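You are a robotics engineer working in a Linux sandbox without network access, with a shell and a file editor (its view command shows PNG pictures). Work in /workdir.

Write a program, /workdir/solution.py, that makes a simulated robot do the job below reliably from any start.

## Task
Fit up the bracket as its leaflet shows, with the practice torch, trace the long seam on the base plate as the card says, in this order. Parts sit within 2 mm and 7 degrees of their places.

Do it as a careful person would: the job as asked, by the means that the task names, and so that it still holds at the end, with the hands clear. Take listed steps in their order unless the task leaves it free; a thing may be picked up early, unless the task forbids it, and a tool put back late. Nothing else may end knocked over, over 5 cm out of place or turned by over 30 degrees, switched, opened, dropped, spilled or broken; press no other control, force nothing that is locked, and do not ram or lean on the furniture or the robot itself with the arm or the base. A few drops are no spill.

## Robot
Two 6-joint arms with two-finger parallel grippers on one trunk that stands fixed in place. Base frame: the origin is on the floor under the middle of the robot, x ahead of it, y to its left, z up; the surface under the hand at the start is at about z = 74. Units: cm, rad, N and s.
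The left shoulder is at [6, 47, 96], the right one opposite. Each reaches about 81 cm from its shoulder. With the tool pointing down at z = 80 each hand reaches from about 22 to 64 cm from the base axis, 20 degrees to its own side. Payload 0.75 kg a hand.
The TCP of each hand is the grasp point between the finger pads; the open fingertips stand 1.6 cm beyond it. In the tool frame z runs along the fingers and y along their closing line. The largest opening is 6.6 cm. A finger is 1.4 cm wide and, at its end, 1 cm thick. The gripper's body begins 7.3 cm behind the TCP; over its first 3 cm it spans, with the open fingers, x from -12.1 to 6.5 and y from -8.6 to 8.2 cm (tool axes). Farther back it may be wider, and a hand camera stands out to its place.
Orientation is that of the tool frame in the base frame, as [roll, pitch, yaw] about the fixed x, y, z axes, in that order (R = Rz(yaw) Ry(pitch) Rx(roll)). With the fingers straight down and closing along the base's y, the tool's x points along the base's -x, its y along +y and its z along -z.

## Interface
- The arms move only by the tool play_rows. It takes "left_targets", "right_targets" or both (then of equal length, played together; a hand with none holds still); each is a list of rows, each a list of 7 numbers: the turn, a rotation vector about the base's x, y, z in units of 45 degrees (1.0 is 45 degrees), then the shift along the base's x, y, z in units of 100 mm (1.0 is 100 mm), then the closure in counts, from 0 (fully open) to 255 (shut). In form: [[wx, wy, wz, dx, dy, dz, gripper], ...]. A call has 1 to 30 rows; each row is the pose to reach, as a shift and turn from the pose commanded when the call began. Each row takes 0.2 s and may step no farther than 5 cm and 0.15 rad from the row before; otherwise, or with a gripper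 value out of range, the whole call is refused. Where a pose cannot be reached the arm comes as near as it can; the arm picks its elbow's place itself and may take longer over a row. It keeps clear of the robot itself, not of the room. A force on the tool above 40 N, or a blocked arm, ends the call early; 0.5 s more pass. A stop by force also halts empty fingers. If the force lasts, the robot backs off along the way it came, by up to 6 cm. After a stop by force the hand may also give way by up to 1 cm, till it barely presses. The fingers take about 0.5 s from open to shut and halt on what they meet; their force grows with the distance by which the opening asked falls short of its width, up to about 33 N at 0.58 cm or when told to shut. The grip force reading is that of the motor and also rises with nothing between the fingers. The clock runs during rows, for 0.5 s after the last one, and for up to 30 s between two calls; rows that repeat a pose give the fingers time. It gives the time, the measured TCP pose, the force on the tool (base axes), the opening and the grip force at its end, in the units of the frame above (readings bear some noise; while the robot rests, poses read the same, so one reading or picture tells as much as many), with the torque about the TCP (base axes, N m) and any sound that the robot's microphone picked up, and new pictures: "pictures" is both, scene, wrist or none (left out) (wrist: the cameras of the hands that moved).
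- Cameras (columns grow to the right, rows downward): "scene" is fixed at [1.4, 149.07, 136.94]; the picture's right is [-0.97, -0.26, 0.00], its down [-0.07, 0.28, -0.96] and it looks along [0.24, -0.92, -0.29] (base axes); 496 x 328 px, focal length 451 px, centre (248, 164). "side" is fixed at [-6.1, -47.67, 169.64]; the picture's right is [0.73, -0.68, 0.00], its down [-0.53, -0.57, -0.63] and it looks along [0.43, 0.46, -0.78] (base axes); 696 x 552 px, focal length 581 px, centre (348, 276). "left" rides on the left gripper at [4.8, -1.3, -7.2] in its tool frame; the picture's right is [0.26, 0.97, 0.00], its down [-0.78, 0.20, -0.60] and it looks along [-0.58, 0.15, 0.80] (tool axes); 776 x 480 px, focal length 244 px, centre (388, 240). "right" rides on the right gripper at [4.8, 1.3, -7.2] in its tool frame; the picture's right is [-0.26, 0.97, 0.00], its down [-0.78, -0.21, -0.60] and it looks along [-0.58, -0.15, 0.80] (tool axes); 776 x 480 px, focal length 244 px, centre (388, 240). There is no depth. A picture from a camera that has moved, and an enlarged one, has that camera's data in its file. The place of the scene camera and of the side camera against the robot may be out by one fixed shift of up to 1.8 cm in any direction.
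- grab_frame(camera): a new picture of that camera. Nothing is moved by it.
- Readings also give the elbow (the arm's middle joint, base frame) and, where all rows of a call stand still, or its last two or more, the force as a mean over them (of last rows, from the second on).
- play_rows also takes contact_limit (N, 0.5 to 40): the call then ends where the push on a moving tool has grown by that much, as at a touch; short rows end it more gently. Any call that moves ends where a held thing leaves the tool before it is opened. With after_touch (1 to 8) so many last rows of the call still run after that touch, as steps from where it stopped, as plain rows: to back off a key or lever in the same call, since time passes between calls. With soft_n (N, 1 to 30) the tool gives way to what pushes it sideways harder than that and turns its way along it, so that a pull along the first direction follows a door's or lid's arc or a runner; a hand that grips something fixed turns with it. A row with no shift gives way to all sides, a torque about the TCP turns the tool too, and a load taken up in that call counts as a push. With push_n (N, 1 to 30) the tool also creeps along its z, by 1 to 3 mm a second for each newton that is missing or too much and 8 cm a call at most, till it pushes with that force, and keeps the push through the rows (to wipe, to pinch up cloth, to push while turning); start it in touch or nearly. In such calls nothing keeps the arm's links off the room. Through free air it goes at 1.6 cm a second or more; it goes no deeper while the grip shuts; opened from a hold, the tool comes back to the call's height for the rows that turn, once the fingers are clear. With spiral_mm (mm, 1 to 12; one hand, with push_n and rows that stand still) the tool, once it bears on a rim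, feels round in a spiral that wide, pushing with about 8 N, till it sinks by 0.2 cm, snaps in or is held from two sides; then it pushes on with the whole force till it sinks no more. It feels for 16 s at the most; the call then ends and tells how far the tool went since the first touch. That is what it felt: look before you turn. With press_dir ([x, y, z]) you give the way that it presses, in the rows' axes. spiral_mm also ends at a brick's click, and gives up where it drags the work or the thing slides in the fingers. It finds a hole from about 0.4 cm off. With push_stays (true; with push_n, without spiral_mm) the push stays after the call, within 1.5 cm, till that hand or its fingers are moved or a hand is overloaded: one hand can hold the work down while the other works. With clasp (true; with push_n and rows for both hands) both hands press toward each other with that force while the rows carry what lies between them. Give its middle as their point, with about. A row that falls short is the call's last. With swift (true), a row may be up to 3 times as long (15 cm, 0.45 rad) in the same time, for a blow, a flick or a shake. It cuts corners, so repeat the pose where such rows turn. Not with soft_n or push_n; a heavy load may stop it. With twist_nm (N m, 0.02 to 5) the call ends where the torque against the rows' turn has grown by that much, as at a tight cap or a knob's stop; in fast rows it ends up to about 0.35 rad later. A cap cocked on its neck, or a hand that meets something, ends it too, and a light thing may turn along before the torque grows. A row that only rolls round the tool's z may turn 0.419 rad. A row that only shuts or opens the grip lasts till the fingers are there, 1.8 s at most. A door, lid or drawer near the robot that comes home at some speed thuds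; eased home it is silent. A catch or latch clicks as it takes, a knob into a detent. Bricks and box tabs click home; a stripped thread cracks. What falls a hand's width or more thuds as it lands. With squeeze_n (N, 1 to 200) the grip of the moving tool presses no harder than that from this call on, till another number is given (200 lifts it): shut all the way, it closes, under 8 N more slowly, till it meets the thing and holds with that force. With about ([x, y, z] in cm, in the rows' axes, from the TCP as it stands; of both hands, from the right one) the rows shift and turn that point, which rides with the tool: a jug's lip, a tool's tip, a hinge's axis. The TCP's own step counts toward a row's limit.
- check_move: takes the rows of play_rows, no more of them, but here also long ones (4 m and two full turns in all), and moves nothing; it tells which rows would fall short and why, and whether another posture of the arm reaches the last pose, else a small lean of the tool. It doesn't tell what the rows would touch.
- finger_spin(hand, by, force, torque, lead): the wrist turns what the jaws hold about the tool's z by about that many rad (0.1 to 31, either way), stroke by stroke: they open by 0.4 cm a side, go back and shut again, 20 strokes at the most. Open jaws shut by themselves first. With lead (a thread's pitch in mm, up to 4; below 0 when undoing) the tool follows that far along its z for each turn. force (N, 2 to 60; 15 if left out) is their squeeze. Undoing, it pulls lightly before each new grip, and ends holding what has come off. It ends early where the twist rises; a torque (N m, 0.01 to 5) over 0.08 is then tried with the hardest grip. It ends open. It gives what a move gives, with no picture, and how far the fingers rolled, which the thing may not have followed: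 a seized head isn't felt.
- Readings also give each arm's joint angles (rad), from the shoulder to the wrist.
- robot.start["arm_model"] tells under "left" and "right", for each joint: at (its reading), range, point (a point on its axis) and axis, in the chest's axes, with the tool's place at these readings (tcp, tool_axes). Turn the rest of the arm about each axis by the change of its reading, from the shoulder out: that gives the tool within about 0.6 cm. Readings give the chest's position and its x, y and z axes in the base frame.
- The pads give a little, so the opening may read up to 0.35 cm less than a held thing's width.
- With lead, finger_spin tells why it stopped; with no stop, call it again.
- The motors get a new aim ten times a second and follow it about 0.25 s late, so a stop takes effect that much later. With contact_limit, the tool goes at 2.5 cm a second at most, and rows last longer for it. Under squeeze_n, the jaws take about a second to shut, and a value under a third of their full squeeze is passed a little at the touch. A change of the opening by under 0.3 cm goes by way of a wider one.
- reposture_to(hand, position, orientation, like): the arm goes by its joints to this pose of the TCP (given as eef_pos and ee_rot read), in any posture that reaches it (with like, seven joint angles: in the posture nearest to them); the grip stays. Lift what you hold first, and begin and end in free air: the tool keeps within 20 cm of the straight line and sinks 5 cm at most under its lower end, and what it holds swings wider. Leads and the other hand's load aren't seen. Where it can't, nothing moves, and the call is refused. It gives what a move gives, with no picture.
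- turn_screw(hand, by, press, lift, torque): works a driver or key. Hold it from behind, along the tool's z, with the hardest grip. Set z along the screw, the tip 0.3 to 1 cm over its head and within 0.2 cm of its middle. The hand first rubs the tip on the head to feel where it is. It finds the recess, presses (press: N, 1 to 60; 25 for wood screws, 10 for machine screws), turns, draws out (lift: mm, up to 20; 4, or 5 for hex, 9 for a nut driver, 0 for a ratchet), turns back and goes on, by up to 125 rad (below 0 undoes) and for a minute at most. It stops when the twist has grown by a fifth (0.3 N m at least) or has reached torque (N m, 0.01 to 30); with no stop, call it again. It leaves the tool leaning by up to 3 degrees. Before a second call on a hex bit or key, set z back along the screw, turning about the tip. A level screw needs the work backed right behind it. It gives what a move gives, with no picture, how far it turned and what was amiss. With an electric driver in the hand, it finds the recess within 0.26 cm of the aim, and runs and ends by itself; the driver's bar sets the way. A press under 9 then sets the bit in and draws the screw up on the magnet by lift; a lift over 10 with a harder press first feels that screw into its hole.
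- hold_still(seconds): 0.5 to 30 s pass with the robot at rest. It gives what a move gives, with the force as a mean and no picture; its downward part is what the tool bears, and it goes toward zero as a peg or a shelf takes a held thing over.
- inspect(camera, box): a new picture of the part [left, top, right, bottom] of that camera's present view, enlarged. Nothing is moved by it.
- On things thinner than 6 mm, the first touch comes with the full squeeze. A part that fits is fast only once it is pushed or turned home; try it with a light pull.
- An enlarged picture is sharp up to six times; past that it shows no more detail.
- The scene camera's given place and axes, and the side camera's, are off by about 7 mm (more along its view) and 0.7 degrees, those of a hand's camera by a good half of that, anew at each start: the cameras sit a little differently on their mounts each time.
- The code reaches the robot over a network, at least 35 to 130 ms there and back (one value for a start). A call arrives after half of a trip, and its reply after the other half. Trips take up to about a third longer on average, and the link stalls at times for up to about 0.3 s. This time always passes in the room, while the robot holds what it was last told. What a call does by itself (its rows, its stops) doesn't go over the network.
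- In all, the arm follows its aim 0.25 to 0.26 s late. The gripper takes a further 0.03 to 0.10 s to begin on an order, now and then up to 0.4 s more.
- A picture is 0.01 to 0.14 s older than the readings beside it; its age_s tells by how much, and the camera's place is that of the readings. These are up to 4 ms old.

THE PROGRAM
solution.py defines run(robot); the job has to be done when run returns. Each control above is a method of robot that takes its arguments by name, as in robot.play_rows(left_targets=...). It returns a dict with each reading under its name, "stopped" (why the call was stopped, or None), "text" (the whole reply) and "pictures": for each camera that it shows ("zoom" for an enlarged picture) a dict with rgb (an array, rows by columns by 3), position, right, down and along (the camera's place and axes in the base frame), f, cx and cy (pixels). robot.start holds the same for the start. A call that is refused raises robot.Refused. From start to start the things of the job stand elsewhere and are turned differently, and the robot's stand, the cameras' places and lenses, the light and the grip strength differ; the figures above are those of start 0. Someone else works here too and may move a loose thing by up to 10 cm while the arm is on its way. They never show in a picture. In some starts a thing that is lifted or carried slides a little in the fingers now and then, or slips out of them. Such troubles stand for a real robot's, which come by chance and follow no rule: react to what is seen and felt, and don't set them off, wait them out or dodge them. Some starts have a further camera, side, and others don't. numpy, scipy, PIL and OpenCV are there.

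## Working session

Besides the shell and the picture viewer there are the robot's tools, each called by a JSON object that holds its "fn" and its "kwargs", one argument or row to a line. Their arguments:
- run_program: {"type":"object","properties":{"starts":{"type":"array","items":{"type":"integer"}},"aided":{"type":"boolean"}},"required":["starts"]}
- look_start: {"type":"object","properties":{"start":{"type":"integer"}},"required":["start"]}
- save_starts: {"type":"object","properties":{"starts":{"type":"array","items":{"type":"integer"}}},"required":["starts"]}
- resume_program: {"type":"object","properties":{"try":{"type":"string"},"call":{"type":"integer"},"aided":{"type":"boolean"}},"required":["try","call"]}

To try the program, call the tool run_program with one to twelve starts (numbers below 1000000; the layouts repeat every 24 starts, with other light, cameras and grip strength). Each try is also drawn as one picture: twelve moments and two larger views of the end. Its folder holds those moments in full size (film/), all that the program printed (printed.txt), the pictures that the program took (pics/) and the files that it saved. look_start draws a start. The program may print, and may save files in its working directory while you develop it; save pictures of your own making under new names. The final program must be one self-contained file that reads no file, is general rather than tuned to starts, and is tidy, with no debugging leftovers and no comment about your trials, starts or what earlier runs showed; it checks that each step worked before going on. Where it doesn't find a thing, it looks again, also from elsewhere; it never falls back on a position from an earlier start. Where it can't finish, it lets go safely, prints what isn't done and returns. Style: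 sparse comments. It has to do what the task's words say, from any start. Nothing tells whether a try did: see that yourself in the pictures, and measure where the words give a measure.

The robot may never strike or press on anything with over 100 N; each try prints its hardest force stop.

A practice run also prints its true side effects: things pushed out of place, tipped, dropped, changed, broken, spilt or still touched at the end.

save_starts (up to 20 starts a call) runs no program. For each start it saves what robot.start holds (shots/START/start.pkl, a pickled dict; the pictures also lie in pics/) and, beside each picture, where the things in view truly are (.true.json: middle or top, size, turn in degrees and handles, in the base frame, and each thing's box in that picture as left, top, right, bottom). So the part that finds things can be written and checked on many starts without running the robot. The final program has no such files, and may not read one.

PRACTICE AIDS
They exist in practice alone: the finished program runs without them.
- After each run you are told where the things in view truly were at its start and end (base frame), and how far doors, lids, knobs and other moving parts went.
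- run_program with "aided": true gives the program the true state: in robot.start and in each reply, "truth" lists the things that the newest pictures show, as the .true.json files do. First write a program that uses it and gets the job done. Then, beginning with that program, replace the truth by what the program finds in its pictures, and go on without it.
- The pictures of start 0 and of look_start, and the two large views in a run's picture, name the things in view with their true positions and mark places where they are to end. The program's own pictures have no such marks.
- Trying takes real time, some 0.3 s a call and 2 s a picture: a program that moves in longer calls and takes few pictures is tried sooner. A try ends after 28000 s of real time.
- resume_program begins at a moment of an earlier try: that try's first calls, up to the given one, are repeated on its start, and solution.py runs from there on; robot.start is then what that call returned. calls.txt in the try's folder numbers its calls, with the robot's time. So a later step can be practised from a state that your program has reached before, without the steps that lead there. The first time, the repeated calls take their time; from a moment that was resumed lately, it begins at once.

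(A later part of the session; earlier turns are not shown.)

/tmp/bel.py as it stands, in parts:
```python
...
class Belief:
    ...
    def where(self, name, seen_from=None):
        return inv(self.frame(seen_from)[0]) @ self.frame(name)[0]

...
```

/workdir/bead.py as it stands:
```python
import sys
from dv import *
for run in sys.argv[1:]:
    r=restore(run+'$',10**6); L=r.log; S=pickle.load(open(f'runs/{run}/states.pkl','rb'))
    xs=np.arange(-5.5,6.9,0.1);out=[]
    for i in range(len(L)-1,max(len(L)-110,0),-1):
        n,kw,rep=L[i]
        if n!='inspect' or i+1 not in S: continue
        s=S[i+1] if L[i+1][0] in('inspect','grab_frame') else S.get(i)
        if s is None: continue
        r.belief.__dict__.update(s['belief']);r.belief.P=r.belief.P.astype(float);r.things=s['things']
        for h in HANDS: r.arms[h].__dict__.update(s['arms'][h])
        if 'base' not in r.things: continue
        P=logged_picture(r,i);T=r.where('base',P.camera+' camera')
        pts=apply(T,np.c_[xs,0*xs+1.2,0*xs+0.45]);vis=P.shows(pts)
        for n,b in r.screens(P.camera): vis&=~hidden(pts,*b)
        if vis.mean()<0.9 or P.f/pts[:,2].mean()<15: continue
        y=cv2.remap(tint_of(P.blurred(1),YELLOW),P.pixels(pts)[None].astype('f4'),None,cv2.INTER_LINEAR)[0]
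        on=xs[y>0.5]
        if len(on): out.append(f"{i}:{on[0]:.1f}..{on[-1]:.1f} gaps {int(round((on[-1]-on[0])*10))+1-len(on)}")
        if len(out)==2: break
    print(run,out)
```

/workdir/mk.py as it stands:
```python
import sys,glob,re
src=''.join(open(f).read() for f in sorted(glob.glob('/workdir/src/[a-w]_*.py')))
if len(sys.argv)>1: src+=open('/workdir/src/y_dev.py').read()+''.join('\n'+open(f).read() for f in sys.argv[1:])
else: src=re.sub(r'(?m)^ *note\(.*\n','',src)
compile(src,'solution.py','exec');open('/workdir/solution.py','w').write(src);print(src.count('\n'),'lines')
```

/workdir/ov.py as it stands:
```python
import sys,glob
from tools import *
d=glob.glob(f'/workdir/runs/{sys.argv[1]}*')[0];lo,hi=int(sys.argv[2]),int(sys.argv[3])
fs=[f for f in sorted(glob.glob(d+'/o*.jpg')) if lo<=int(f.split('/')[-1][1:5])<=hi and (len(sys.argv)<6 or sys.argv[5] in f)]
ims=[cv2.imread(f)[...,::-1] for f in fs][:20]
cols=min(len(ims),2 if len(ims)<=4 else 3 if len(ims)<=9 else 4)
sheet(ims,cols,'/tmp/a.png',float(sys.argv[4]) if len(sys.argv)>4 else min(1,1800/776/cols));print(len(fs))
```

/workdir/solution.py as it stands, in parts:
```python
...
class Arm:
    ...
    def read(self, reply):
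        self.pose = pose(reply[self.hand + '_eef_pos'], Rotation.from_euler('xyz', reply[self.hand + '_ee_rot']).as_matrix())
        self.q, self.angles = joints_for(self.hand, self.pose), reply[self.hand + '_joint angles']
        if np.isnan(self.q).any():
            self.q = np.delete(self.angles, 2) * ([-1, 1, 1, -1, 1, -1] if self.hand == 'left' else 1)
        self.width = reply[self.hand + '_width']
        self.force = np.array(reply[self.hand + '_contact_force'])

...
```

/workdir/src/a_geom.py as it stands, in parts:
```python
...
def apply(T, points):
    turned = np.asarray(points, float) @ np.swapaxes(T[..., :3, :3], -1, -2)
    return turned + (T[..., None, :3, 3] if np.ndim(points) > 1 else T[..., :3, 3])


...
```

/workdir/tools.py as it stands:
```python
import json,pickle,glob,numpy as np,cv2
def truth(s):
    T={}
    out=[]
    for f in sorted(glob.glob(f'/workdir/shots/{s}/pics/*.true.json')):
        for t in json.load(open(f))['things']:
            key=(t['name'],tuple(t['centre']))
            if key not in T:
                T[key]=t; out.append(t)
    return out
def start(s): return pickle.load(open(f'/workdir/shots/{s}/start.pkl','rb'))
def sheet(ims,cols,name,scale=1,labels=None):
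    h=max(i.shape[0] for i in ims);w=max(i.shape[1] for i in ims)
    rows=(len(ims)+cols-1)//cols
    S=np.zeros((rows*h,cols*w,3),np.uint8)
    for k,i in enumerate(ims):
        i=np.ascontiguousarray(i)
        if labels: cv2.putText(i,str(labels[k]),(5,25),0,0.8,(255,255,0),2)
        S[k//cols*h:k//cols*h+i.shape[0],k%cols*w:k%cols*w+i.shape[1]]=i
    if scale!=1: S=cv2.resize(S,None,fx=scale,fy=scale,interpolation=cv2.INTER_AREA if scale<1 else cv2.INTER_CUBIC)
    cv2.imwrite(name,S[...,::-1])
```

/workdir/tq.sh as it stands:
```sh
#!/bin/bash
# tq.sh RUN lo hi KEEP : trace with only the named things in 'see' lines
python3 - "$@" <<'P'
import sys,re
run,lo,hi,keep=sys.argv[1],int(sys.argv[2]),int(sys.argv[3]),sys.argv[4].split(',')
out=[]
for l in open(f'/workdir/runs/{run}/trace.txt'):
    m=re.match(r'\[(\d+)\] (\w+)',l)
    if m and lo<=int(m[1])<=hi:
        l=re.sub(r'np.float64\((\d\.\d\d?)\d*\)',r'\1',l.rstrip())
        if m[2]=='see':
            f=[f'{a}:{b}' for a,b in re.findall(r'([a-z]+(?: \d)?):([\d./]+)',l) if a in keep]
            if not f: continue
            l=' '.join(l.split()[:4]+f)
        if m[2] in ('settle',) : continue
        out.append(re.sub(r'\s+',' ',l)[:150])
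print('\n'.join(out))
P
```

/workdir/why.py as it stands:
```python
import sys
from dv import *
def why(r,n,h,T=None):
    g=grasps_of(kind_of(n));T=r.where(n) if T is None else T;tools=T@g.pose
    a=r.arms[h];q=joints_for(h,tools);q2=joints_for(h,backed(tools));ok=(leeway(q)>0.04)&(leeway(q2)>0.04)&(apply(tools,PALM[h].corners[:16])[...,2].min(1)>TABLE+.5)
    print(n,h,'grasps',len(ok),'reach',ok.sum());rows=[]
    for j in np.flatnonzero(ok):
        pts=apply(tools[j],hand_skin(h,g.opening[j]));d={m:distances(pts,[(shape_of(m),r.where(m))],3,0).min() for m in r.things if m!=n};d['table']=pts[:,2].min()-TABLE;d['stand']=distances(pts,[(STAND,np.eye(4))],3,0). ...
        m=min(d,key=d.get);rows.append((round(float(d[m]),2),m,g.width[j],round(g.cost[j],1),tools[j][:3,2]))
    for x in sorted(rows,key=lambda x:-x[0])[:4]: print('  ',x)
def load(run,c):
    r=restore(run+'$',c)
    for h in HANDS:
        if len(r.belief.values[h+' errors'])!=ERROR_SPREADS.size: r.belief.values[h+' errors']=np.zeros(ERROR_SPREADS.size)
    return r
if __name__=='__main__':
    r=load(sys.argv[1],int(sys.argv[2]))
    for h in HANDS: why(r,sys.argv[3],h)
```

```bash
cd /workdir && bash tq.sh 033_start20 470 510 gusset | cut -c1-140; bash tq.sh 033_start20 338 349 web | cut -c1-140
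```

```text
[470] slide right miss [-0.1 0.02 0.07] F[ 0. -0.7 -0.4]
[472] see right x1.9 gusset:0.80/0.03
[472] see left x1.7 gusset:0.88/0.01
[473] slide right miss [ 0.02 0.03 -0.02] F[0.2 0.9 0.1]
[474] grip right 0.0 -> 0.39 F[1. 1.1 0.8]
[477] grip left 2.0 -> 2.03 F[ 0.8 -0.6 -0.7]
[478] slide left miss [ 0. -0.02 0. ] F[ 1.6 -1.2 -0.7]
[480] see right x1.6 gusset:0.89/0.06
[480] see left x2.2 gusset:0.94/0.05
[480] plan gusset 2.2 finish right w0.4 cinf z[ 0.97 0. -0.25] p[-1. 0.01 3.03]
[482] travel left [ 33.26 40.04 109.99] tilt 18 q[-0.25 -0.45 1.9 0. 1.35 0. ]
[484] travel right [ 53.07 -17.98 83.31] tilt 76 q[ 0.83 0.75 1.84 -2.21 0.98 2.73]
[486] watch left dist 23
[487] see right x1.0 gusset:0.72/0.00
[489] see right x1.5 gusset:0.75/0.02
[489] see left x2.5 gusset:0.55/0.09
[490] slide right miss [0.04 0.04 0.16] F[2. 0.7 0.6]
[490] STEP gusset
[490] plan gusset 6.9 pass left w0.5 c1.1 z[0. 0. 1.] p[1.8 0. 0.65] (7.0s)
[492] travel left [ 33.19 40.1 109.84] tilt 18 q[-0.25 -0.45 1.9 0. 1.35 0. ]
[495] travel right [39.23 -1.64 90.4 ] tilt 55 q[0.77 0.48 1.73 1.33 0.57 1.65]
[496] grip left 2.1 -> 2.12 F[ 1.3 -0.2 0. ]
[498] travel left [41.6 4.61 92.42] tilt 52 q[-0.58 0.67 1.27 -0.98 1.23 1.47]
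[500] see right x1.5 gusset:0.80/0.01
[500] see left x2.0 gusset:0.79/0.06
[501] slide left miss [ 0.18 -0.01 -0.03] F[ 2.7 -1. 0.1]
[503] see left x1.9 gusset:0.77/0.03
[503] see right x1.5 gusset:0.81/0.00
[506] slide left miss [ 0.04 0.03 -0.07] F[-0.1 -2.1 -0.1]
[507] grip left 0.0 -> 0.41 F[ 0.3 -1.3 -0.2]
[510] grip right 2.0 -> 2.02 F[ 1. 1.4 -0.4]
[339] hunt web ['web'] [0.64 0.44] [ 0. 1. -0.01]
[339] plan web 7.4 pass left w0.5 c1.7 z[ 0.5 0. -0.87] p[-3.03 0. 5.15] (3.1s)
[341] travel left [ 33.42 40.31 110.26] tilt 18 q[-0.25 -0.45 1.9 0. 1.35 0. ]
[343] travel right [46.94 -6.56 93.43] tilt 23 q[0.77 0.56 1.23 0.04 0.98 0.13]
[344] grip left 2.1 -> 2.13 F[ 1.3 -0.9 0. ]
[346] travel left [47.64 0.93 94.78] tilt 72 q[-0.61 0.62 1.51 -1.71 0.76 -2.43]
[348] see right x1.0 web:0.55/0.02
[348] see left x1.8 web:0.28/0.09
[348] hunt web ['web'] None [ 0. 1. -0.01] (11.5s)
[348] hunted web {'right': 0.54, 'left': 0.28} None
[348] TROUBLE Trouble('the left hand does not make out the web')
[349] slide left miss [-0. 0. 0.13] F[ 2.4 -1.2 0.1]
```

```bash
cd /workdir && cat ex/e7.py; python3 mk.py ex/e7.py && python3 -c "import ast;ast.parse(open('solution.py').read())"
```

```text
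_init=Job.__init__
def init(self,robot):
    _init(self,robot)
    if robot.start['left_eef_pos'][1]>40: self.lenses.pop('side',0)
Job.__init__=init
_run=run
def run(robot): harness(robot,_run)
2608 lines
```

{"fn": "run_program", "kwargs": {
  "starts": [97,105,99,101,107,108,109,110,111],
  "aided": true
}}

```text
start 97: the program ran to its end; ended at 1106 s after 517 calls; force stops 0; side effects: none; picture: runs/034_start97/film.png
truly, at the start (base frame, cm): base plate middle [42.2, 4.5, 76.7], turned -86.0 degrees; web plate middle [63.7, 5.9, 77.9], turned -86.0 degrees; small gusset middle [53.0, 8.4, 77.5], turned 4.0 degrees; end plate middle [53.9, 2.0, 78.2], turned 4.0 degrees; red lock pin middle [46.8, -12.1, 76.2], turned -128.0 degrees; red lock pin middle [43.6, -35.6, 76.2], turned 137.0 degrees; practice torch middle [41.6, -27.1, 75.5], turned -81.0 degrees
truly, at the end (base frame, cm): base plate middle [56.6, -24.1, 77.1], turned -90.0 degrees; web plate middle [58.2, -23.6, 80.1], turned -90.0 degrees; small gusset middle [56.0, -18.3, 79.7], turned 0.0 degrees; end plate middle [56.6, -31.2, 80.4], turned 0.0 degrees; red lock pin middle [56.6, -33.7, 77.6], turned 179.0 degrees; red lock pin middle [56.6, -14.3, 77.6], turned -52.0 degrees; practice torch middle [38.8, -25.5, 75.5], turned -51.0 degrees
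truly, parts that move: teal mailer left inner wall turns from 90 (shut) to 0 (open) degrees: -0 at the start, -0 to -0 on the way, -0 at the end; teal mailer left outer wall turns from 90 (shut) to 0 (open) degrees: -0 at the start, -0 to -0 on the way, -0 at the end; teal mailer left front ear turns from 90 (shut) to 0 (open) degrees: -0 at the start, -0 to -0 on the way, -0 at the end; teal mailer left wall top turns from 90 (shut) to 0 (open) degrees: -0 at the start, -0 to -0 on the way, -0 at the end

start 105: the program ran to its end; ended at 1085 s after 567 calls; force stops 0; side effects: none; picture: runs/034_start105/film.png
truly, at the start (base frame, cm): base plate middle [40.6, 12.8, 76.7], turned -89.0 degrees; web plate middle [62.1, 13.2, 77.9], turned -89.0 degrees; small gusset middle [51.6, 16.2, 77.5], turned 1.0 degrees; end plate middle [52.2, 9.8, 78.2], turned 1.0 degrees; red lock pin middle [46.9, 22.9, 77.4], turned -65.0 degrees; red lock pin middle [30.8, 1.3, 76.2], turned -108.0 degrees; practice torch middle [56.8, -32.4, 75.5], turned -91.0 degrees; cream parts board middle [50.1, 13.0, 75.7], turned -89.0 degrees
truly, at the end (base frame, cm): base plate middle [56.6, -14.0, 77.1], turned -90.0 degrees; web plate middle [58.3, -13.6, 80.1], turned -90.0 degrees; small gusset middle [56.1, -8.2, 79.7], turned 0.0 degrees; end plate middle [56.6, -21.1, 80.4], turned 0.0 degrees; red lock pin middle [56.6, -4.3, 77.6], turned -141.0 degrees; red lock pin middle [56.6, -23.7, 77.6], turned -93.0 degrees; practice torch middle [39.5, -16.9, 75.5], turned 159.0 degrees; teal mailer left inner wall middle [43.6, -63.4, 74.1], turned to -0.0 degrees (shut 90.0, open 0.0)
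truly, parts that move: teal mailer left inner wall turns from 90 (shut) to 0 (open) degrees: -0 at the start, -0 to -0 on the way, -0 at the end; teal mailer left wall top turns from 90 (shut) to 0 (open) degrees: -0 at the start, -0 to -0 on the way, -0 at the end; teal mailer left back ear turns from 90 (shut) to 0 (open) degrees: 0 at the start, 0 to 0 on the way, 0 at the end; teal mailer left outer wall turns from 90 (shut) to 0 (open) degrees: -0 at the start, -0 to -0 on the way, -0 at the end; teal mailer left lid wing turns from 90 (shut) to 0 (open) degrees: 0 at the start, 0 to 0 on the way, 0 at the end

start 99: the program ran to its end; ended at 889 s after 421 calls; force stops 0; side effects: none; picture: runs/034_start99/film.png
truly, at the start (base frame, cm): base plate middle [35.7, 23.4, 76.7], turned -81.0 degrees; web plate middle [56.9, 26.7, 77.9], turned -81.0 degrees; small gusset middle [46.1, 28.3, 77.5], turned 9.0 degrees; end plate middle [47.5, 22.0, 78.2], turned 9.0 degrees; red lock pin middle [56.0, 15.4, 77.4], turned -164.0 degrees; red lock pin middle [27.4, -0.6, 76.2], turned -39.0 degrees; practice torch middle [42.5, -39.1, 75.5], turned -165.0 degrees; torch run card middle [69.3, -27.1, 87.3], turned -73.0 degrees; teal mailer left inner wall middle [33.6, -53.4, 74.1], turned to -0.0 degrees (shut 90.0, open 0.0)
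truly, at the end (base frame, cm): base plate middle [46.6, -4.0, 77.1], turned -90.0 degrees; web plate middle [48.2, -3.5, 80.1], turned -90.0 degrees; small gusset middle [46.1, 1.8, 79.7], turned 0.0 degrees; end plate middle [46.5, -11.1, 80.4], turned 0.0 degrees; red lock pin middle [46.6, 5.7, 77.6], turned 141.0 degrees; red lock pin middle [46.6, -13.7, 77.6], turned 24.0 degrees; practice torch middle [29.2, 7.4, 75.5], turned -1.0 degrees; teal mailer left inner wall middle [33.6, -53.4, 74.1], turned to -0.0 degrees (shut 90.0, open 0.0); teal mailer left wall top middle [33.6, -56.5, 74.1], turned to -0.0 degrees (shut 90.0, open 0.0); cream parts board middle [45.1, 24.9, 75.7], turned -81.0 degrees; teal mailer left outer wall middle [33.6, -59.7, 74.1], turned to -0.0 degrees (shut 90.0, open 0.0); teal mailer left back ear middle [41.5, -60.7, 74.1], turned to 0.0 degrees (shut 90.0, open 0.0); teal mailer left front ear middle [25.7, -60.7, 74.1], turned to -0.0 degrees (shut 90.0, open 0.0); teal mailer left lid wing middle [49.6, -61.7, 74.1], turned to 0.0 degrees (shut 90.0, open 0.0)
truly, parts that move: teal mailer left inner wall turns from 90 (shut) to 0 (open) degrees: -0 at the start, -0 to -0 on the way, -0 at the end; teal mailer left wall top turns from 90 (shut) to 0 (open) degrees: -0 at the start, -0 to -0 on the way, -0 at the end; teal mailer left back ear turns from 90 (shut) to 0 (open) degrees: 0 at the start, 0 to 0 on the way, 0 at the end; teal mailer left lid wing turns from 90 (shut) to 0 (open) degrees: 0 at the start, 0 to 0 on the way, 0 at the end; teal mailer left outer wall turns from 90 (shut) to 0 (open) degrees: -0 at the start, -0 to -0 on the way, -0 at the end; teal mailer left front ear turns from 90 (shut) to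 0 (open) degrees: -0 at the start, -0 to -0 on the way, -0 at the end; teal mailer back wall turns from 90 (shut) to 0 (open) degrees: -0 at the start, -0 to -0 on the way, -0 at the end; teal mailer lid turns from 90 (shut) to 0 (open) degrees: -0 at the start, -0 to -0 on the way, -0 at the end

start 101: the program ran to its end; ended at 1258 s after 580 calls; force stops 0; side effects: none; picture: runs/034_start101/film.png
truly, at the start (base frame, cm): base plate middle [37.1, -11.8, 74.8], turned -137.0 degrees; web plate middle [56.8, 14.0, 77.9], turned -92.0 degrees; small gusset middle [46.5, 17.6, 77.5], turned -2.0 degrees; end plate middle [46.7, 11.2, 78.2], turned -2.0 degrees; red lock pin middle [51.6, 29.1, 76.2], turned 76.0 degrees; red lock pin middle [54.9, -19.2, 77.2], turned 72.0 degrees; practice torch middle [37.8, -22.6, 75.8], turned 121.0 degrees; cream parts board middle [44.9, 14.4, 75.7], turned -92.0 degrees
truly, at the end (base frame, cm): base plate middle [51.6, -14.0, 77.1], turned -90.0 degrees; web plate middle [53.2, -13.5, 80.1], turned -90.0 degrees; small gusset middle [51.1, -8.1, 79.7], turned 0.0 degrees; end plate middle [51.7, -21.1, 80.4], turned -1.0 degrees; red lock pin middle [51.6, -4.3, 77.6], turned 116.0 degrees; red lock pin middle [51.6, -23.7, 77.6], turned -60.0 degrees; practice torch middle [27.6, -13.3, 75.5], turned -172.0 degrees; teal mailer left inner wall middle [38.6, -63.4, 74.1], turned to -0.0 degrees (shut 90.0, open 0.0)
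truly, parts that move: teal mailer left inner wall turns from 90 (shut) to 0 (open) degrees: -0 at the start, -0 to -0 on the way, -0 at the end; teal mailer left wall top turns from 90 (shut) to 0 (open) degrees: -0 at the start, -0 to -0 on the way, -0 at the end; teal mailer left outer wall turns from 90 (shut) to 0 (open) degrees: -0 at the start, -0 to -0 on the way, -0 at the end

start 107: the program ran to its end; ended at 977 s after 480 calls; force stops 0; side effects: none; picture: runs/034_start107/film.png
truly, at the start (base frame, cm): base plate middle [38.0, 10.6, 76.7], turned -95.0 degrees; web plate middle [59.4, 8.7, 77.9], turned -95.0 degrees; small gusset middle [49.3, 12.8, 77.5], turned -5.0 degrees; end plate middle [49.2, 6.4, 78.2], turned -5.0 degrees; red lock pin middle [47.9, -1.3, 77.6], turned -26.0 degrees; red lock pin middle [53.2, 18.4, 77.4], turned -170.0 degrees; practice torch middle [48.0, -35.0, 75.5], turned -112.0 degrees; cream parts board middle [47.5, 9.8, 75.7], turned -95.0 degrees; leaflet middle [76.2, 2.9, 87.3], turned -85.0 degrees
truly, at the end (base frame, cm): base plate middle [51.6, -19.0, 77.1], turned -90.0 degrees; web plate middle [53.3, -18.5, 80.1], turned -90.0 degrees; small gusset middle [51.1, -13.2, 79.7], turned 0.0 degrees; end plate middle [51.7, -26.1, 80.4], turned 0.0 degrees; red lock pin middle [51.6, -28.7, 77.7], turned -96.0 degrees; red lock pin middle [51.6, -9.3, 77.6], turned 142.0 degrees; practice torch middle [48.0, -35.0, 75.5], turned -112.0 degrees
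truly, parts that move: teal mailer left inner wall turns from 90 (shut) to 0 (open) degrees: -0 at the start, -0 to -0 on the way, -0 at the end; teal mailer left wall top turns from 90 (shut) to 0 (open) degrees: -0 at the start, -0 to -0 on the way, -0 at the end; teal mailer left outer wall turns from 90 (shut) to 0 (open) degrees: -0 at the start, -0 to -0 on the way, -0 at the end; teal mailer left back ear turns from 90 (shut) to 0 (open) degrees: 0 at the start, 0 to 0 on the way, 0 at the end; teal mailer left front ear turns from 90 (shut) to 0 (open) degrees: -0 at the start, -0 to -0 on the way, -0 at the end; teal mailer left lid wing turns from 90 (shut) to 0 (open) degrees: 0 at the start, 0 to 0 on the way, 0 at the end

start 108: the program ran to its end; ended at 910 s after 491 calls; force stops 0; side effects: none; picture: runs/034_start108/film.png
truly, at the start (base frame, cm): base plate middle [31.2, 8.8, 76.7], turned -90.0 degrees; web plate middle [52.7, 8.8, 77.9], turned -90.0 degrees; small gusset middle [42.2, 12.0, 77.5], turned 0.0 degrees; end plate middle [42.7, 5.6, 78.2], turned 0.0 degrees; red lock pin middle [47.8, 2.9, 77.4], turned 5.0 degrees; red lock pin middle [34.1, -26.1, 76.2], turned 61.0 degrees; practice torch middle [58.6, -23.8, 76.1], turned -151.0 degrees; cream parts board middle [40.7, 8.8, 75.7], turned -90.0 degrees
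truly, at the end (base frame, cm): base plate middle [51.7, -18.9, 77.1], turned -90.0 degrees; web plate middle [53.3, -18.5, 80.1], turned -90.0 degrees; small gusset middle [51.1, -13.1, 79.7], turned 0.0 degrees; end plate middle [51.7, -26.0, 80.4], turned 0.0 degrees; red lock pin middle [51.6, -9.3, 77.7], turned -6.0 degrees; red lock pin middle [51.6, -28.7, 77.6], turned 14.0 degrees; practice torch middle [35.0, -17.6, 75.5], turned 30.0 degrees
truly, parts that move: teal mailer left inner wall turns from 90 (shut) to 0 (open) degrees: -0 at the start, -0 to -0 on the way, -0 at the end

start 109: the program ran to its end; ended at 874 s after 434 calls; force stops 0; side effects: none; picture: runs/034_start109/film.png
truly, at the start (base frame, cm): base plate middle [36.4, -13.4, 74.3], turned -79.0 degrees; web plate middle [53.0, 11.9, 77.9], turned -93.0 degrees; small gusset middle [42.8, 15.7, 77.5], turned -3.0 degrees; end plate middle [42.9, 9.3, 78.2], turned -3.0 degrees; red lock pin middle [28.4, 2.2, 77.4], turned 180.0 degrees; red lock pin middle [60.8, 16.6, 76.2], turned 123.0 degrees; practice torch middle [43.3, -27.9, 75.8], turned 178.0 degrees
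truly, at the end (base frame, cm): base plate middle [51.6, -19.0, 77.1], turned -90.0 degrees; web plate middle [53.2, -18.5, 80.1], turned -90.0 degrees; small gusset middle [51.0, -13.2, 79.7], turned 0.0 degrees; end plate middle [51.7, -26.0, 80.4], turned 0.0 degrees; red lock pin middle [51.6, -28.7, 77.7], turned 1.0 degrees; red lock pin middle [51.6, -9.3, 77.6], turned 151.0 degrees; practice torch middle [43.3, -28.0, 75.8], turned 178.0 degrees
truly, parts that move: teal mailer left inner wall turns from 90 (shut) to 0 (open) degrees: -0 at the start, -0 to -0 on the way, -0 at the end

start 110: the program ran to its end; ended at 1656 s after 848 calls; force stops 0; side effects: none; picture: runs/034_start110/film.png
truly, at the start (base frame, cm): base plate middle [39.9, 3.9, 74.8], turned 23.0 degrees; web plate middle [58.5, 27.9, 77.9], turned -85.0 degrees; small gusset middle [47.8, 30.1, 77.5], turned 5.0 degrees; end plate middle [48.9, 23.8, 78.2], turned 5.0 degrees; red lock pin middle [57.9, 17.1, 76.1], turned -175.0 degrees; red lock pin middle [36.9, 15.1, 77.4], turned 136.0 degrees; practice torch middle [51.1, -36.4, 75.5], turned -76.0 degrees; teal mailer left inner wall middle [43.6, -53.4, 74.1], turned to -0.0 degrees (shut 90.0, open 0.0); teal mailer left wall top middle [43.6, -56.5, 74.1], turned to -0.0 degrees (shut 90.0, open 0.0); cream parts board middle [46.6, 26.8, 75.7], turned -85.0 degrees; torch run card middle [79.8, -29.2, 87.3], turned -73.0 degrees; teal mailer left outer wall middle [43.6, -59.7, 74.1], turned to -0.0 degrees (shut 90.0, open 0.0); teal mailer left front ear middle [35.7, -60.8, 74.1], turned to -0.0 degrees (shut 90.0, open 0.0)
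truly, at the end (base frame, cm): base plate middle [56.6, -3.9, 77.1], turned -90.0 degrees; web plate middle [58.2, -3.5, 80.1], turned -90.0 degrees; small gusset middle [56.0, 1.9, 79.7], turned 0.0 degrees; end plate middle [56.7, -11.0, 80.4], turned 0.0 degrees; red lock pin middle [56.6, 5.7, 77.6], turned -58.0 degrees; red lock pin middle [56.6, -13.7, 77.6], turned 149.0 degrees; practice torch middle [51.1, -36.3, 75.5], turned -76.0 degrees; cream parts board middle [46.6, 26.8, 75.7], turned -85.0 degrees; teal mailer left inner wall middle [43.6, -53.4, 74.1], turned to -0.0 degrees (shut 90.0, open 0.0); teal mailer left wall top middle [43.6, -56.5, 74.1], turned to -0.0 degrees (shut 90.0, open 0.0); teal mailer left front ear middle [35.7, -60.8, 74.1], turned to -0.0 degrees (shut 90.0, open 0.0); teal mailer left outer wall middle [43.6, -59.7, 74.1], turned to -0.0 degrees (shut 90.0, open 0.0)
truly, parts that move: teal mailer left inner wall turns from 90 (shut) to 0 (open) degrees: -0 at the start, -0 to -0 on the way, -0 at the end; teal mailer left wall top turns from 90 (shut) to 0 (open) degrees: -0 at the start, -0 to -0 on the way, -0 at the end; teal mailer left outer wall turns from 90 (shut) to 0 (open) degrees: -0 at the start, -0 to -0 on the way, -0 at the end; teal mailer left front ear turns from 90 (shut) to 0 (open) degrees: -0 at the start, -0 to -0 on the way, -0 at the end; teal mailer left back ear turns from 90 (shut) to 0 (open) degrees: 0 at the start, 0 to 0 on the way, 0 at the end; teal mailer left lid wing turns from 90 (shut) to 0 (open) degrees: 0 at the start, 0 to 0 on the way, 0 at the end; teal mailer back wall turns from 90 (shut) to 0 (open) degrees: -0 at the start, -0 to -0 on the way, -0 at the end; teal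 mailer lid turns from 90 (shut) to 0 (open) degrees: -0 at the start, -0 to -0 on the way, -0 at the end

start 111: the program ran to its end; ended at 1280 s after 540 calls; force stops 0; side effects: none; picture: runs/034_start111/film.png
truly, at the start (base frame, cm): base plate middle [34.0, -2.7, 74.3], turned 54.0 degrees; web plate middle [55.6, 20.5, 77.9], turned -90.0 degrees; small gusset middle [45.1, 23.7, 77.5], turned 0.0 degrees; end plate middle [45.6, 17.3, 78.2], turned 0.0 degrees; red lock pin middle [63.6, 20.1, 76.2], turned -114.0 degrees; red lock pin middle [56.5, 6.4, 75.2], turned 114.0 degrees; practice torch middle [45.3, -36.7, 75.5], turned 169.0 degrees; torch run card middle [67.5, -30.2, 87.3], turned -113.0 degrees
truly, at the end (base frame, cm): base plate middle [51.7, -8.9, 77.1], turned -90.0 degrees; web plate middle [53.3, -8.5, 80.1], turned -90.0 degrees; small gusset middle [51.1, -3.2, 79.7], turned 0.0 degrees; end plate middle [51.7, -16.0, 80.4], turned 0.0 degrees; red lock pin middle [51.6, 0.7, 77.6], turned -128.0 degrees; red lock pin middle [51.6, -18.7, 77.6], turned -110.0 degrees; practice torch middle [38.5, -9.5, 75.5], turned 0.0 degrees; teal mailer left inner wall middle [38.6, -58.4, 74.1], turned to -0.0 degrees (shut 90.0, open 0.0); cream parts board middle [43.6, 20.5, 75.7], turned -90.0 degrees; teal mailer left wall top middle [38.6, -61.5, 74.1], turned to -0.0 degrees (shut 90.0, open 0.0); teal mailer left outer wall middle [38.6, -64.7, 74.1], turned to -0.0 degrees (shut 90.0, open 0.0); torch run card middle [67.5, -30.2, 87.3], turned -113.0 degrees; teal mailer left front ear middle [30.7, -65.8, 74.1], turned to -0.0 degrees (shut 90.0, open 0.0)
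truly, parts that move: teal mailer left inner wall turns from 90 (shut) to 0 (open) degrees: -0 at the start, -0 to -0 on the way, -0 at the end; teal mailer left wall top turns from 90 (shut) to 0 (open) degrees: -0 at the start, -0 to -0 on the way, -0 at the end; teal mailer left outer wall turns from 90 (shut) to 0 (open) degrees: -0 at the start, -0 to -0 on the way, -0 at the end; teal mailer left back ear turns from 90 (shut) to 0 (open) degrees: 0 at the start, 0 to 0 on the way, 0 at the end; teal mailer left front ear turns from 90 (shut) to 0 (open) degrees: -0 at the start, -0 to -0 on the way, -0 at the end; teal mailer left lid wing turns from 90 (shut) to 0 (open) degrees: 0 at the start, 0 to 0 on the way, 0 at the end; teal mailer back wall turns from 90 (shut) to 0 (open) degrees: -0 at the start, -0 to -0 on the way, -0 at the end
```

```bash
cd /workdir; python3 sm.py 034; python3 bead.py $(ls runs | grep ^034); cat runs/034*/printed.txt | grep -v "^$" | head
```

```text
start101 |52 base passL slid passL slid passR |219 pin 0 snap |266 pin 1 snap |307 web passR |375 gusset passR |434 end |478 seam !486 Lost('torch') |502 seam tip0.32 bead1.0/1.0 cpu309
start105 |50 base passR |105 pin 0 snap |150 pin 1 snap |197 web passR slid |272 web |305 web |318 gusset passR |383 end passR |442 seam passL slid tip0.33 bead1.0/1.0 cpu276
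start107 |50 base passR |104 pin 0 snap |150 pin 0 snap |199 web passR |265 gusset passR |329 end |368 seam tip0.36 bead0.85/0.85 cpu228
start108 |50 base passR |136 pin 0 snap |176 pin 1 snap |217 web passR |286 gusset passR slid |353 end |392 seam tip0.36 bead0.80/0.80 cpu188
start109 misspin1 |51 base |93 pin 0 snap |138 pin 1 snap |184 web passR |241 gusset passR |310 end |351 seam tip0.42 bead0.88/0.88 cpu200
start110 misstorch |56 base !60 Lost('base') |76 base passR |143 pin 0 snap |185 pin 0 |207 pin 0 layL snap |263 web !273 Lost('web') |292 web passR |354 gusset slid !463 Trouble('the gusset does not go in') |478 gusset !563 Trouble('the gusset does not go in') passR |612 gusset STOP !623 Lost('gusset') |641 gusset passL |698 end passR |753 seam tip0.36 bead0.42/0.42 cpu380
start111 misstorch,pin0,pin1 misstorch |86 base |129 pin 0 snap |175 pin 1 passR layR snap |276 web passR |331 gusset slid |369 end passR |426 seam !450 Lost('torch') |460 seam tip0.35 bead0.90/0.90 slid cpu519
start97 missrest,torch,pin1 |56 base passR STOP !68 Lost('base') |84 base |122 pin 0 snap |164 pin 1 !171 Lost('pin 1') misspin1 |224 pin 1 snap |268 web passR slid |330 gusset passR |389 end |433 seam slid tip0.42 bead0.98/0.98 cpu268
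start99 missgusset,pin0,pin1 missgusset,pin1 |54 base |91 pin 0 snap |136 pin 1 snap |179 web |221 gusset |263 end passR |323 seam slid tip0.36 bead1.0/1.0 passL cpu178
034_start101 ['548:-4.2..5.5 gaps 0', '546:-4.2..5.5 gaps 0']
034_start105 ['535:-4.2..5.4 gaps 0', '528:-4.2..3.9 gaps 6']
034_start107 []
034_start108 []
034_start109 []
034_start110 ['809:-4.1..5.4 gaps 0', '791:-4.0..-1.7 gaps 0']
034_start111 []
034_start97 []
034_start99 ['368:-4.1..5.5 gaps 0']
```

```bash
cd /workdir && grep -E "plan|over|down|seated|TROUBLE|hunted|STEP|watch" runs/034_start110/trace.txt | awk -F'[][]' '$2>=354 && $2<=700' | cut -c1-130 | sed 's/np.float64(\([0-9.]\{4\}\)[0-9]*)/\1/g'; python3 ov.py 034_start110 396 412 0.55
```

```text
[354] seated [ 0.    0.    0.   -0.02  0.06 -0.01]
[354] STEP gusset
[354] plan gusset 2.2 pick left w0.5 c0.9 z[ 0.71  0.   -0.71] p[-0.35  0.    2.55] (1.2s)
[369] hunted gusset {'left': 0.54} [0.84]
[369] plan gusset 0.7 finish left w0.4 cinf z[ 0.69 -0.1  -0.71] p[-0.94  0.04  2.97] 
[375] watch right dist 26 
[379] hunted gusset {'left': 0.68, 'right': 0.20, 'side': np.float64(0.474033
[383] hunted gusset {'left': 0.68, 'right': 0.35} None
[385] watch right dist 27 
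[388] hunted gusset {'left': 0.68, 'right': 0.19} [np.float64(0.66834310819453
[394] over [ 0.16 -0.11  0.48]
[399] down [0.05 0.23 0.55] 0.5640862464470865 [ 0.5 -0.2 11.9]
[407] over [ 0.09 -0.03  0.34]
[412] down [-0.    0.03  0.56] 0.5658676323980418 [-0.5 -0.7  7.3]
[419] watch right dist 24 
[426] over [ 0.07 -0.01  0.2 ]
[431] down [0.09 0.09 0.54] 0.5554156603711151 [-0.2  1.7  5.7]
[441] over [ 0.   -0.1   0.18]
[446] down [0.03 0.12 0.58] 0.5871073849594691 [-2.3  3.   5.9]
[453] watch right dist 34 
[457] over [ 0.06 -0.08  0.22]
[462] down [0.07 0.13 0.54] 0.5534222867284652 [ 1.8 -2.2 10. ]
[463] TROUBLE Trouble('the gusset does not go in')
[478] STEP gusset
[478] plan gusset 0.8 finish left w0.4 cinf z[ 0.72 -0.1  -0.68] p[-0.18  0.01  4.14] 
[483] watch right dist 21 
[497] over [ 0.05 -0.03  0.22]
[502] down [0.09 0.14 0.57] 0.5801266048502507 [-1.2  3.2  9.6]
[510] over [ 0.01 -0.03  0.28]
[515] down [0.12 0.18 0.56] 0.5753596931533506 [-0.8 -0.3  9.2]
[522] watch right dist 27 
[528] over [ 0.02 -0.06  0.31]
[533] down [0.08 0.1  0.57] 0.5816679544818344 [ 0.2 -0.8  9. ]
[539] over [ 0.06 -0.06  0.35]
[544] down [-0.02  0.09  0.56] 0.5752328576763727 [-2.5  2.5  8.8]
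[550] watch right dist 28 
[557] over [ 0.01 -0.06  0.26]
[562] down [0.14 0.1  0.59] 0.591325477853794 [ 2.1 -2.3  0.1]
[563] TROUBLE Trouble('the gusset does not go in')
[577] plan gusset 5.4 pass right w3.7 c2.9 z[ 0.    0.97 -0.26] p[ 0.   -1.13  0.96] (6.2s)
[594] plan gusset 0.8 finish right w3.6 cinf z[-0.01  0.96 -0.27] p[-0.   -1.05  1.02] (3.9s)
[600] watch left dist 31 
[612] STEP gusset
[612] plan gusset 10.6 pick right w3.7 c4.7 z[0. 1. 0.] p[ 0.   -1.53  0.7 ] (1.4s)
[623] TROUBLE Lost('gusset')
[641] STEP gusset
[641] plan gusset 10.7 pick right w3.7 c4.7 z[0. 1. 0.] p[ 0.   -1.53  0.7 ] (1.9s)
[651] plan gusset 4.5 pass left w0.5 c1.5 z[ 0.71  0.   -0.71] p[-0.42  0.    3.68] (1.7s)
[670] plan gusset 1.0 finish left w0.4 cinf z[ 0.71  0.   -0.71] p[-0.45 -0.    3.75] 
[676] watch right dist 25 
[685] over [ 0.03 -0.07  0.3 ]
[690] down [-0.03  0.04  0.06] 0.06541712587932558 [-2.4  1.8  4.6]
[698] seated [-0.01 -0.    0.01  0.03  0.03 -0.01]
[698] STEP end
[698] plan end 4.7 pick left w0.5 c1.0 z[-0.  0. -1.] p[2.   0.   5.25] (3.0s)
6
```

View /tmp/a.png

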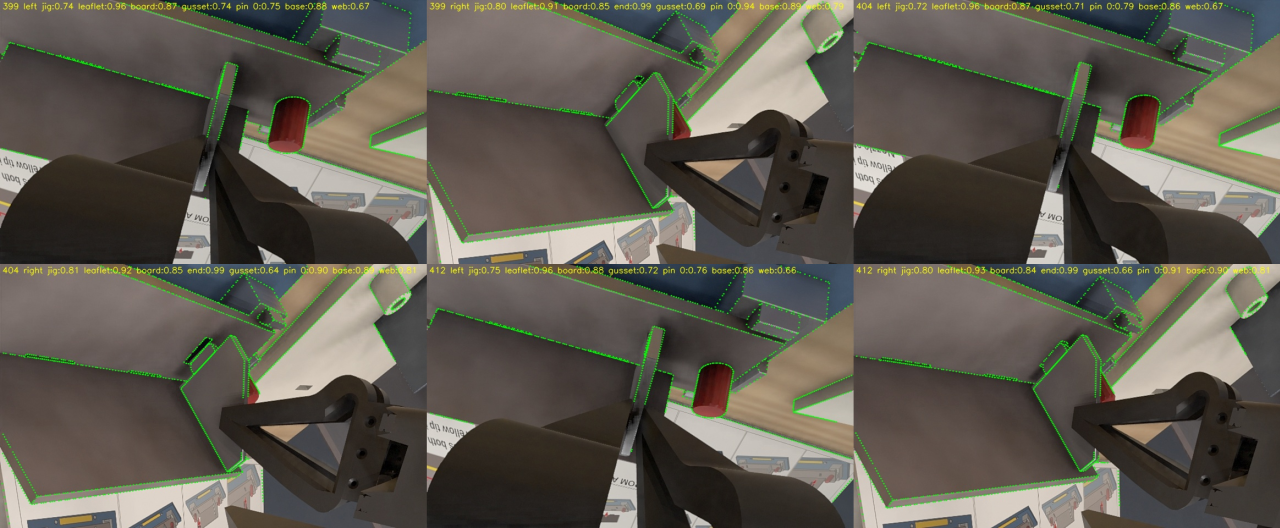

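```bash
cd /workdir && cat > /tmp/t.py <<'E'
import sys; sys.path.insert(0,"/workdir")
from why import *
run='034_start110'
L=pickle.load(open(f'runs/{run}/log.pkl','rb'));S=pickle.load(open(f'runs/{run}/states.pkl','rb'))
r=load(run,369)
for c in [c for c in sorted(S) if 358<=c<=431]:
    s=S[c];r.belief.__dict__.update(s['belief'])
    t=[t for t in L[c][2].get('truth',[]) if 'gusset' in t['name']]
    T=r.where('gusset');Tb=r.where('gusset','base')
    print(c,L[c][1].get('camera'),t and (t[0]['centre'],t[0]['yaw'],t[0].get('tilt')),apply(T,[0,0,2.275]),'yaw',round(np.degrees(np.arctan2(T[1,0],T[0,0])),1),'up',T[:3,2],'n in hand',r.where('gusset','left')[:3,1],s['arms']['left']['width'])
E
python3 /tmp/t.py; bash tq.sh 034_start110 355 390 gusset
```

```text
358 left ([47.8, 30.1, 77.5], 5.0, 0) [47.14 30.53 77.43] yaw 6.4 up [-0.01 -0.01  1.  ] n in hand [ 0.  1. -0.] 2.13
360 left ([47.8, 30.1, 77.5], 5.0, 0) [47.08 30.57 77.42] yaw 6.1 up [-0.01 -0.01  1.  ] n in hand [0.01 1.   0.  ] 2.13
369 left ([47.6, 30.0, 79.1], 5.0, 0) [47.77 30.68 80.22] yaw 9.6 up [-0.02 -0.08  1.  ] n in hand [-0.   1.  -0.1] 0.38
371 None ([53.6, 1.7, 81.6], -4.0, 5) [53.97  2.26 82.68] yaw 0.7 up [-0. -0.  1.] n in hand [-0.   1.  -0.1] 0.38
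376 left ([53.6, 1.7, 81.7], -4.0, 5) [53.94  2.25 82.78] yaw 0.5 up [-0.  0.  1.] n in hand [-0.   1.  -0.1] 0.38
379 side ([53.6, 1.7, 81.7], -4.0, 5) [53.37  2.4  83.03] yaw 3.2 up [-0.39  0.02  0.92] n in hand [ 0.04  0.99 -0.1 ] 0.38
383 right ([55.0, 1.4, 80.3], -5.0, 6) [55.5   2.07 81.21] yaw 0.5 up [-0.  0.  1.] n in hand [ 0.01  0.99 -0.11] 0.38
386 right ([55.0, 1.4, 80.3], -5.0, 6) [55.56  2.15 81.2 ] yaw 0.7 up [0. 0. 1.] n in hand [ 0.01  0.99 -0.11] 0.38
388 right ([55.0, 1.4, 80.3], -5.0, 6) [54.57  2.06 80.21] yaw -0.9 up [0.04 0.01 1.  ] n in hand [-0.01  1.   -0.09] 0.38
399 right ([56.2, 1.7, 80.3], -5.0, 3) [55.75  2.38 80.14] yaw 0.7 up [-0.02 -0.    1.  ] n in hand [ 0.02  0.99 -0.1 ] 0.38
404 right ([55.9, 1.7, 80.6], -4.0, 3) [55.42  2.38 80.46] yaw 1.0 up [-0.01 -0.    1.  ] n in hand [ 0.02  0.99 -0.1 ] 0.38
412 right ([56.0, 1.8, 80.3], -4.0, 3) [55.51  2.43 80.16] yaw 0.9 up [-0.01 -0.    1.  ] n in hand [ 0.02  1.   -0.1 ] 0.38
417 right ([55.8, 1.7, 80.5], -4.0, 3) [55.37  2.36 80.44] yaw 0.5 up [-0. -0.  1.] n in hand [ 0.02  1.   -0.09] 0.38
420 right ([55.9, 1.7, 80.7], -4.0, 3) [55.43  2.38 80.57] yaw 0.5 up [-0. -0.  1.] n in hand [ 0.02  1.   -0.09] 0.38
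422 right ([55.9, 1.7, 80.7], -4.0, 3) [55.42  2.38 80.57] yaw 0.7 up [-0.01 -0.    1.  ] n in hand [ 0.02  1.   -0.09] 0.38
431 right ([56.1, 1.7, 80.3], -5.0, 3) [55.58  2.34 80.13] yaw 0.7 up [-0.01 -0.    1.  ] n in hand [ 0.02  1.   -0.1 ] 0.38
[355] grip left 2.1 -> 2.13 F[ 0.4 -0.3 -0.7]
[357] travel left [44.03 30.11 80.55] tilt 46 q[-0.64 0.39 2.28 1.8 0.52 -2.52]
[358] see left x1.8 gusset:0.80/0.14
[359] slide left miss [-0.14 0.04 -0.18] F[-0.4 0.3 -0.6]
[360] see left x1.7 gusset:0.77/0.05
[362] slide left miss [-0.11 0.21 -0.04] F[-0.4 0.6 0. ]
[367] grip left 0.0 -> 0.38 F[-0.3 0.6 -0.4]
[368] slide left miss [ 0.07 -0.06 0.07] F[ 0.2 -2.4 -1.1]
[369] see left x1.3 gusset:0.55/0.26
[369] hunt gusset ['gusset'] [0.85] [-0.7 -0.07 -0.71]
[369] hunted gusset {'left': 0.54} [0.84]
[369] plan gusset 0.7 finish left w0.4 cinf z[ 0.69 -0.1 -0.71] p[-0.94 0.04 2.97]
[371] travel left [53.02 2.29 83.38] tilt 44 q[-0.9 0.89 1.1 0.78 0.71 -1.44]
[375] watch right dist 26
[376] see left x1.0 gusset:0.64/0.09
[379] see left x1.4 gusset:0.69/0.13
[379] see right x3.0 gusset:0.20/0.26
[379] see side x6.0 gusset:0.47/0.00
[379] hunt gusset ['gusset'] None [-0.66 -0.07 -0.74] (6.5s)
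[379] hunted gusset {'left': 0.68, 'right': 0.20, 'side': 0.47} None
[380] slide left miss [-0.04 -0.16 0.15] F[-4.3 4.7 1.7]
[381] slide left miss [ 0.01 -0.32 0.7 ] F[-0.5 0.2 -0.2]
[383] see left x1.5 gusset:0.68/0.09
[383] see right x2.9 gusset:0.35/0.19
[383] hunt gusset ['gusset'] None [-0.67 -0.08 -0.74] (6.0s)
[383] hunted gusset {'left': 0.68, 'right': 0.35} None
[385] watch right dist 27
[386] see right x1.0 gusset:0.33/0.02
[388] see left x1.5 gusset:0.69/0.07
[388] see right x3.5 gusset:0.19/0.02
[388] hunt gusset ['gusset'] [0.67 0.67] [-0.71 -0.05 -0.71] (5.5s)
[388] hunted gusset {'left': 0.68, 'right': 0.19} [0.66, 0.67]
```

```bash
cd /workdir && python3 - <<'E'
from tools import *
ims=[cv2.imread(f'runs/034_start110/{f}')[...,::-1] for f in ('o0369_left.jpg','o0404_left.jpg','o0412_right.jpg','o0412_left.jpg')]
ims=[ims[0]]+[cv2.resize(im[40:280,230:618],None,fx=2,fy=2,interpolation=cv2.INTER_CUBIC) for im in ims[1:]]
sheet(ims,2,'/tmp/a.png',1)
E
```

```text
(no output)
```

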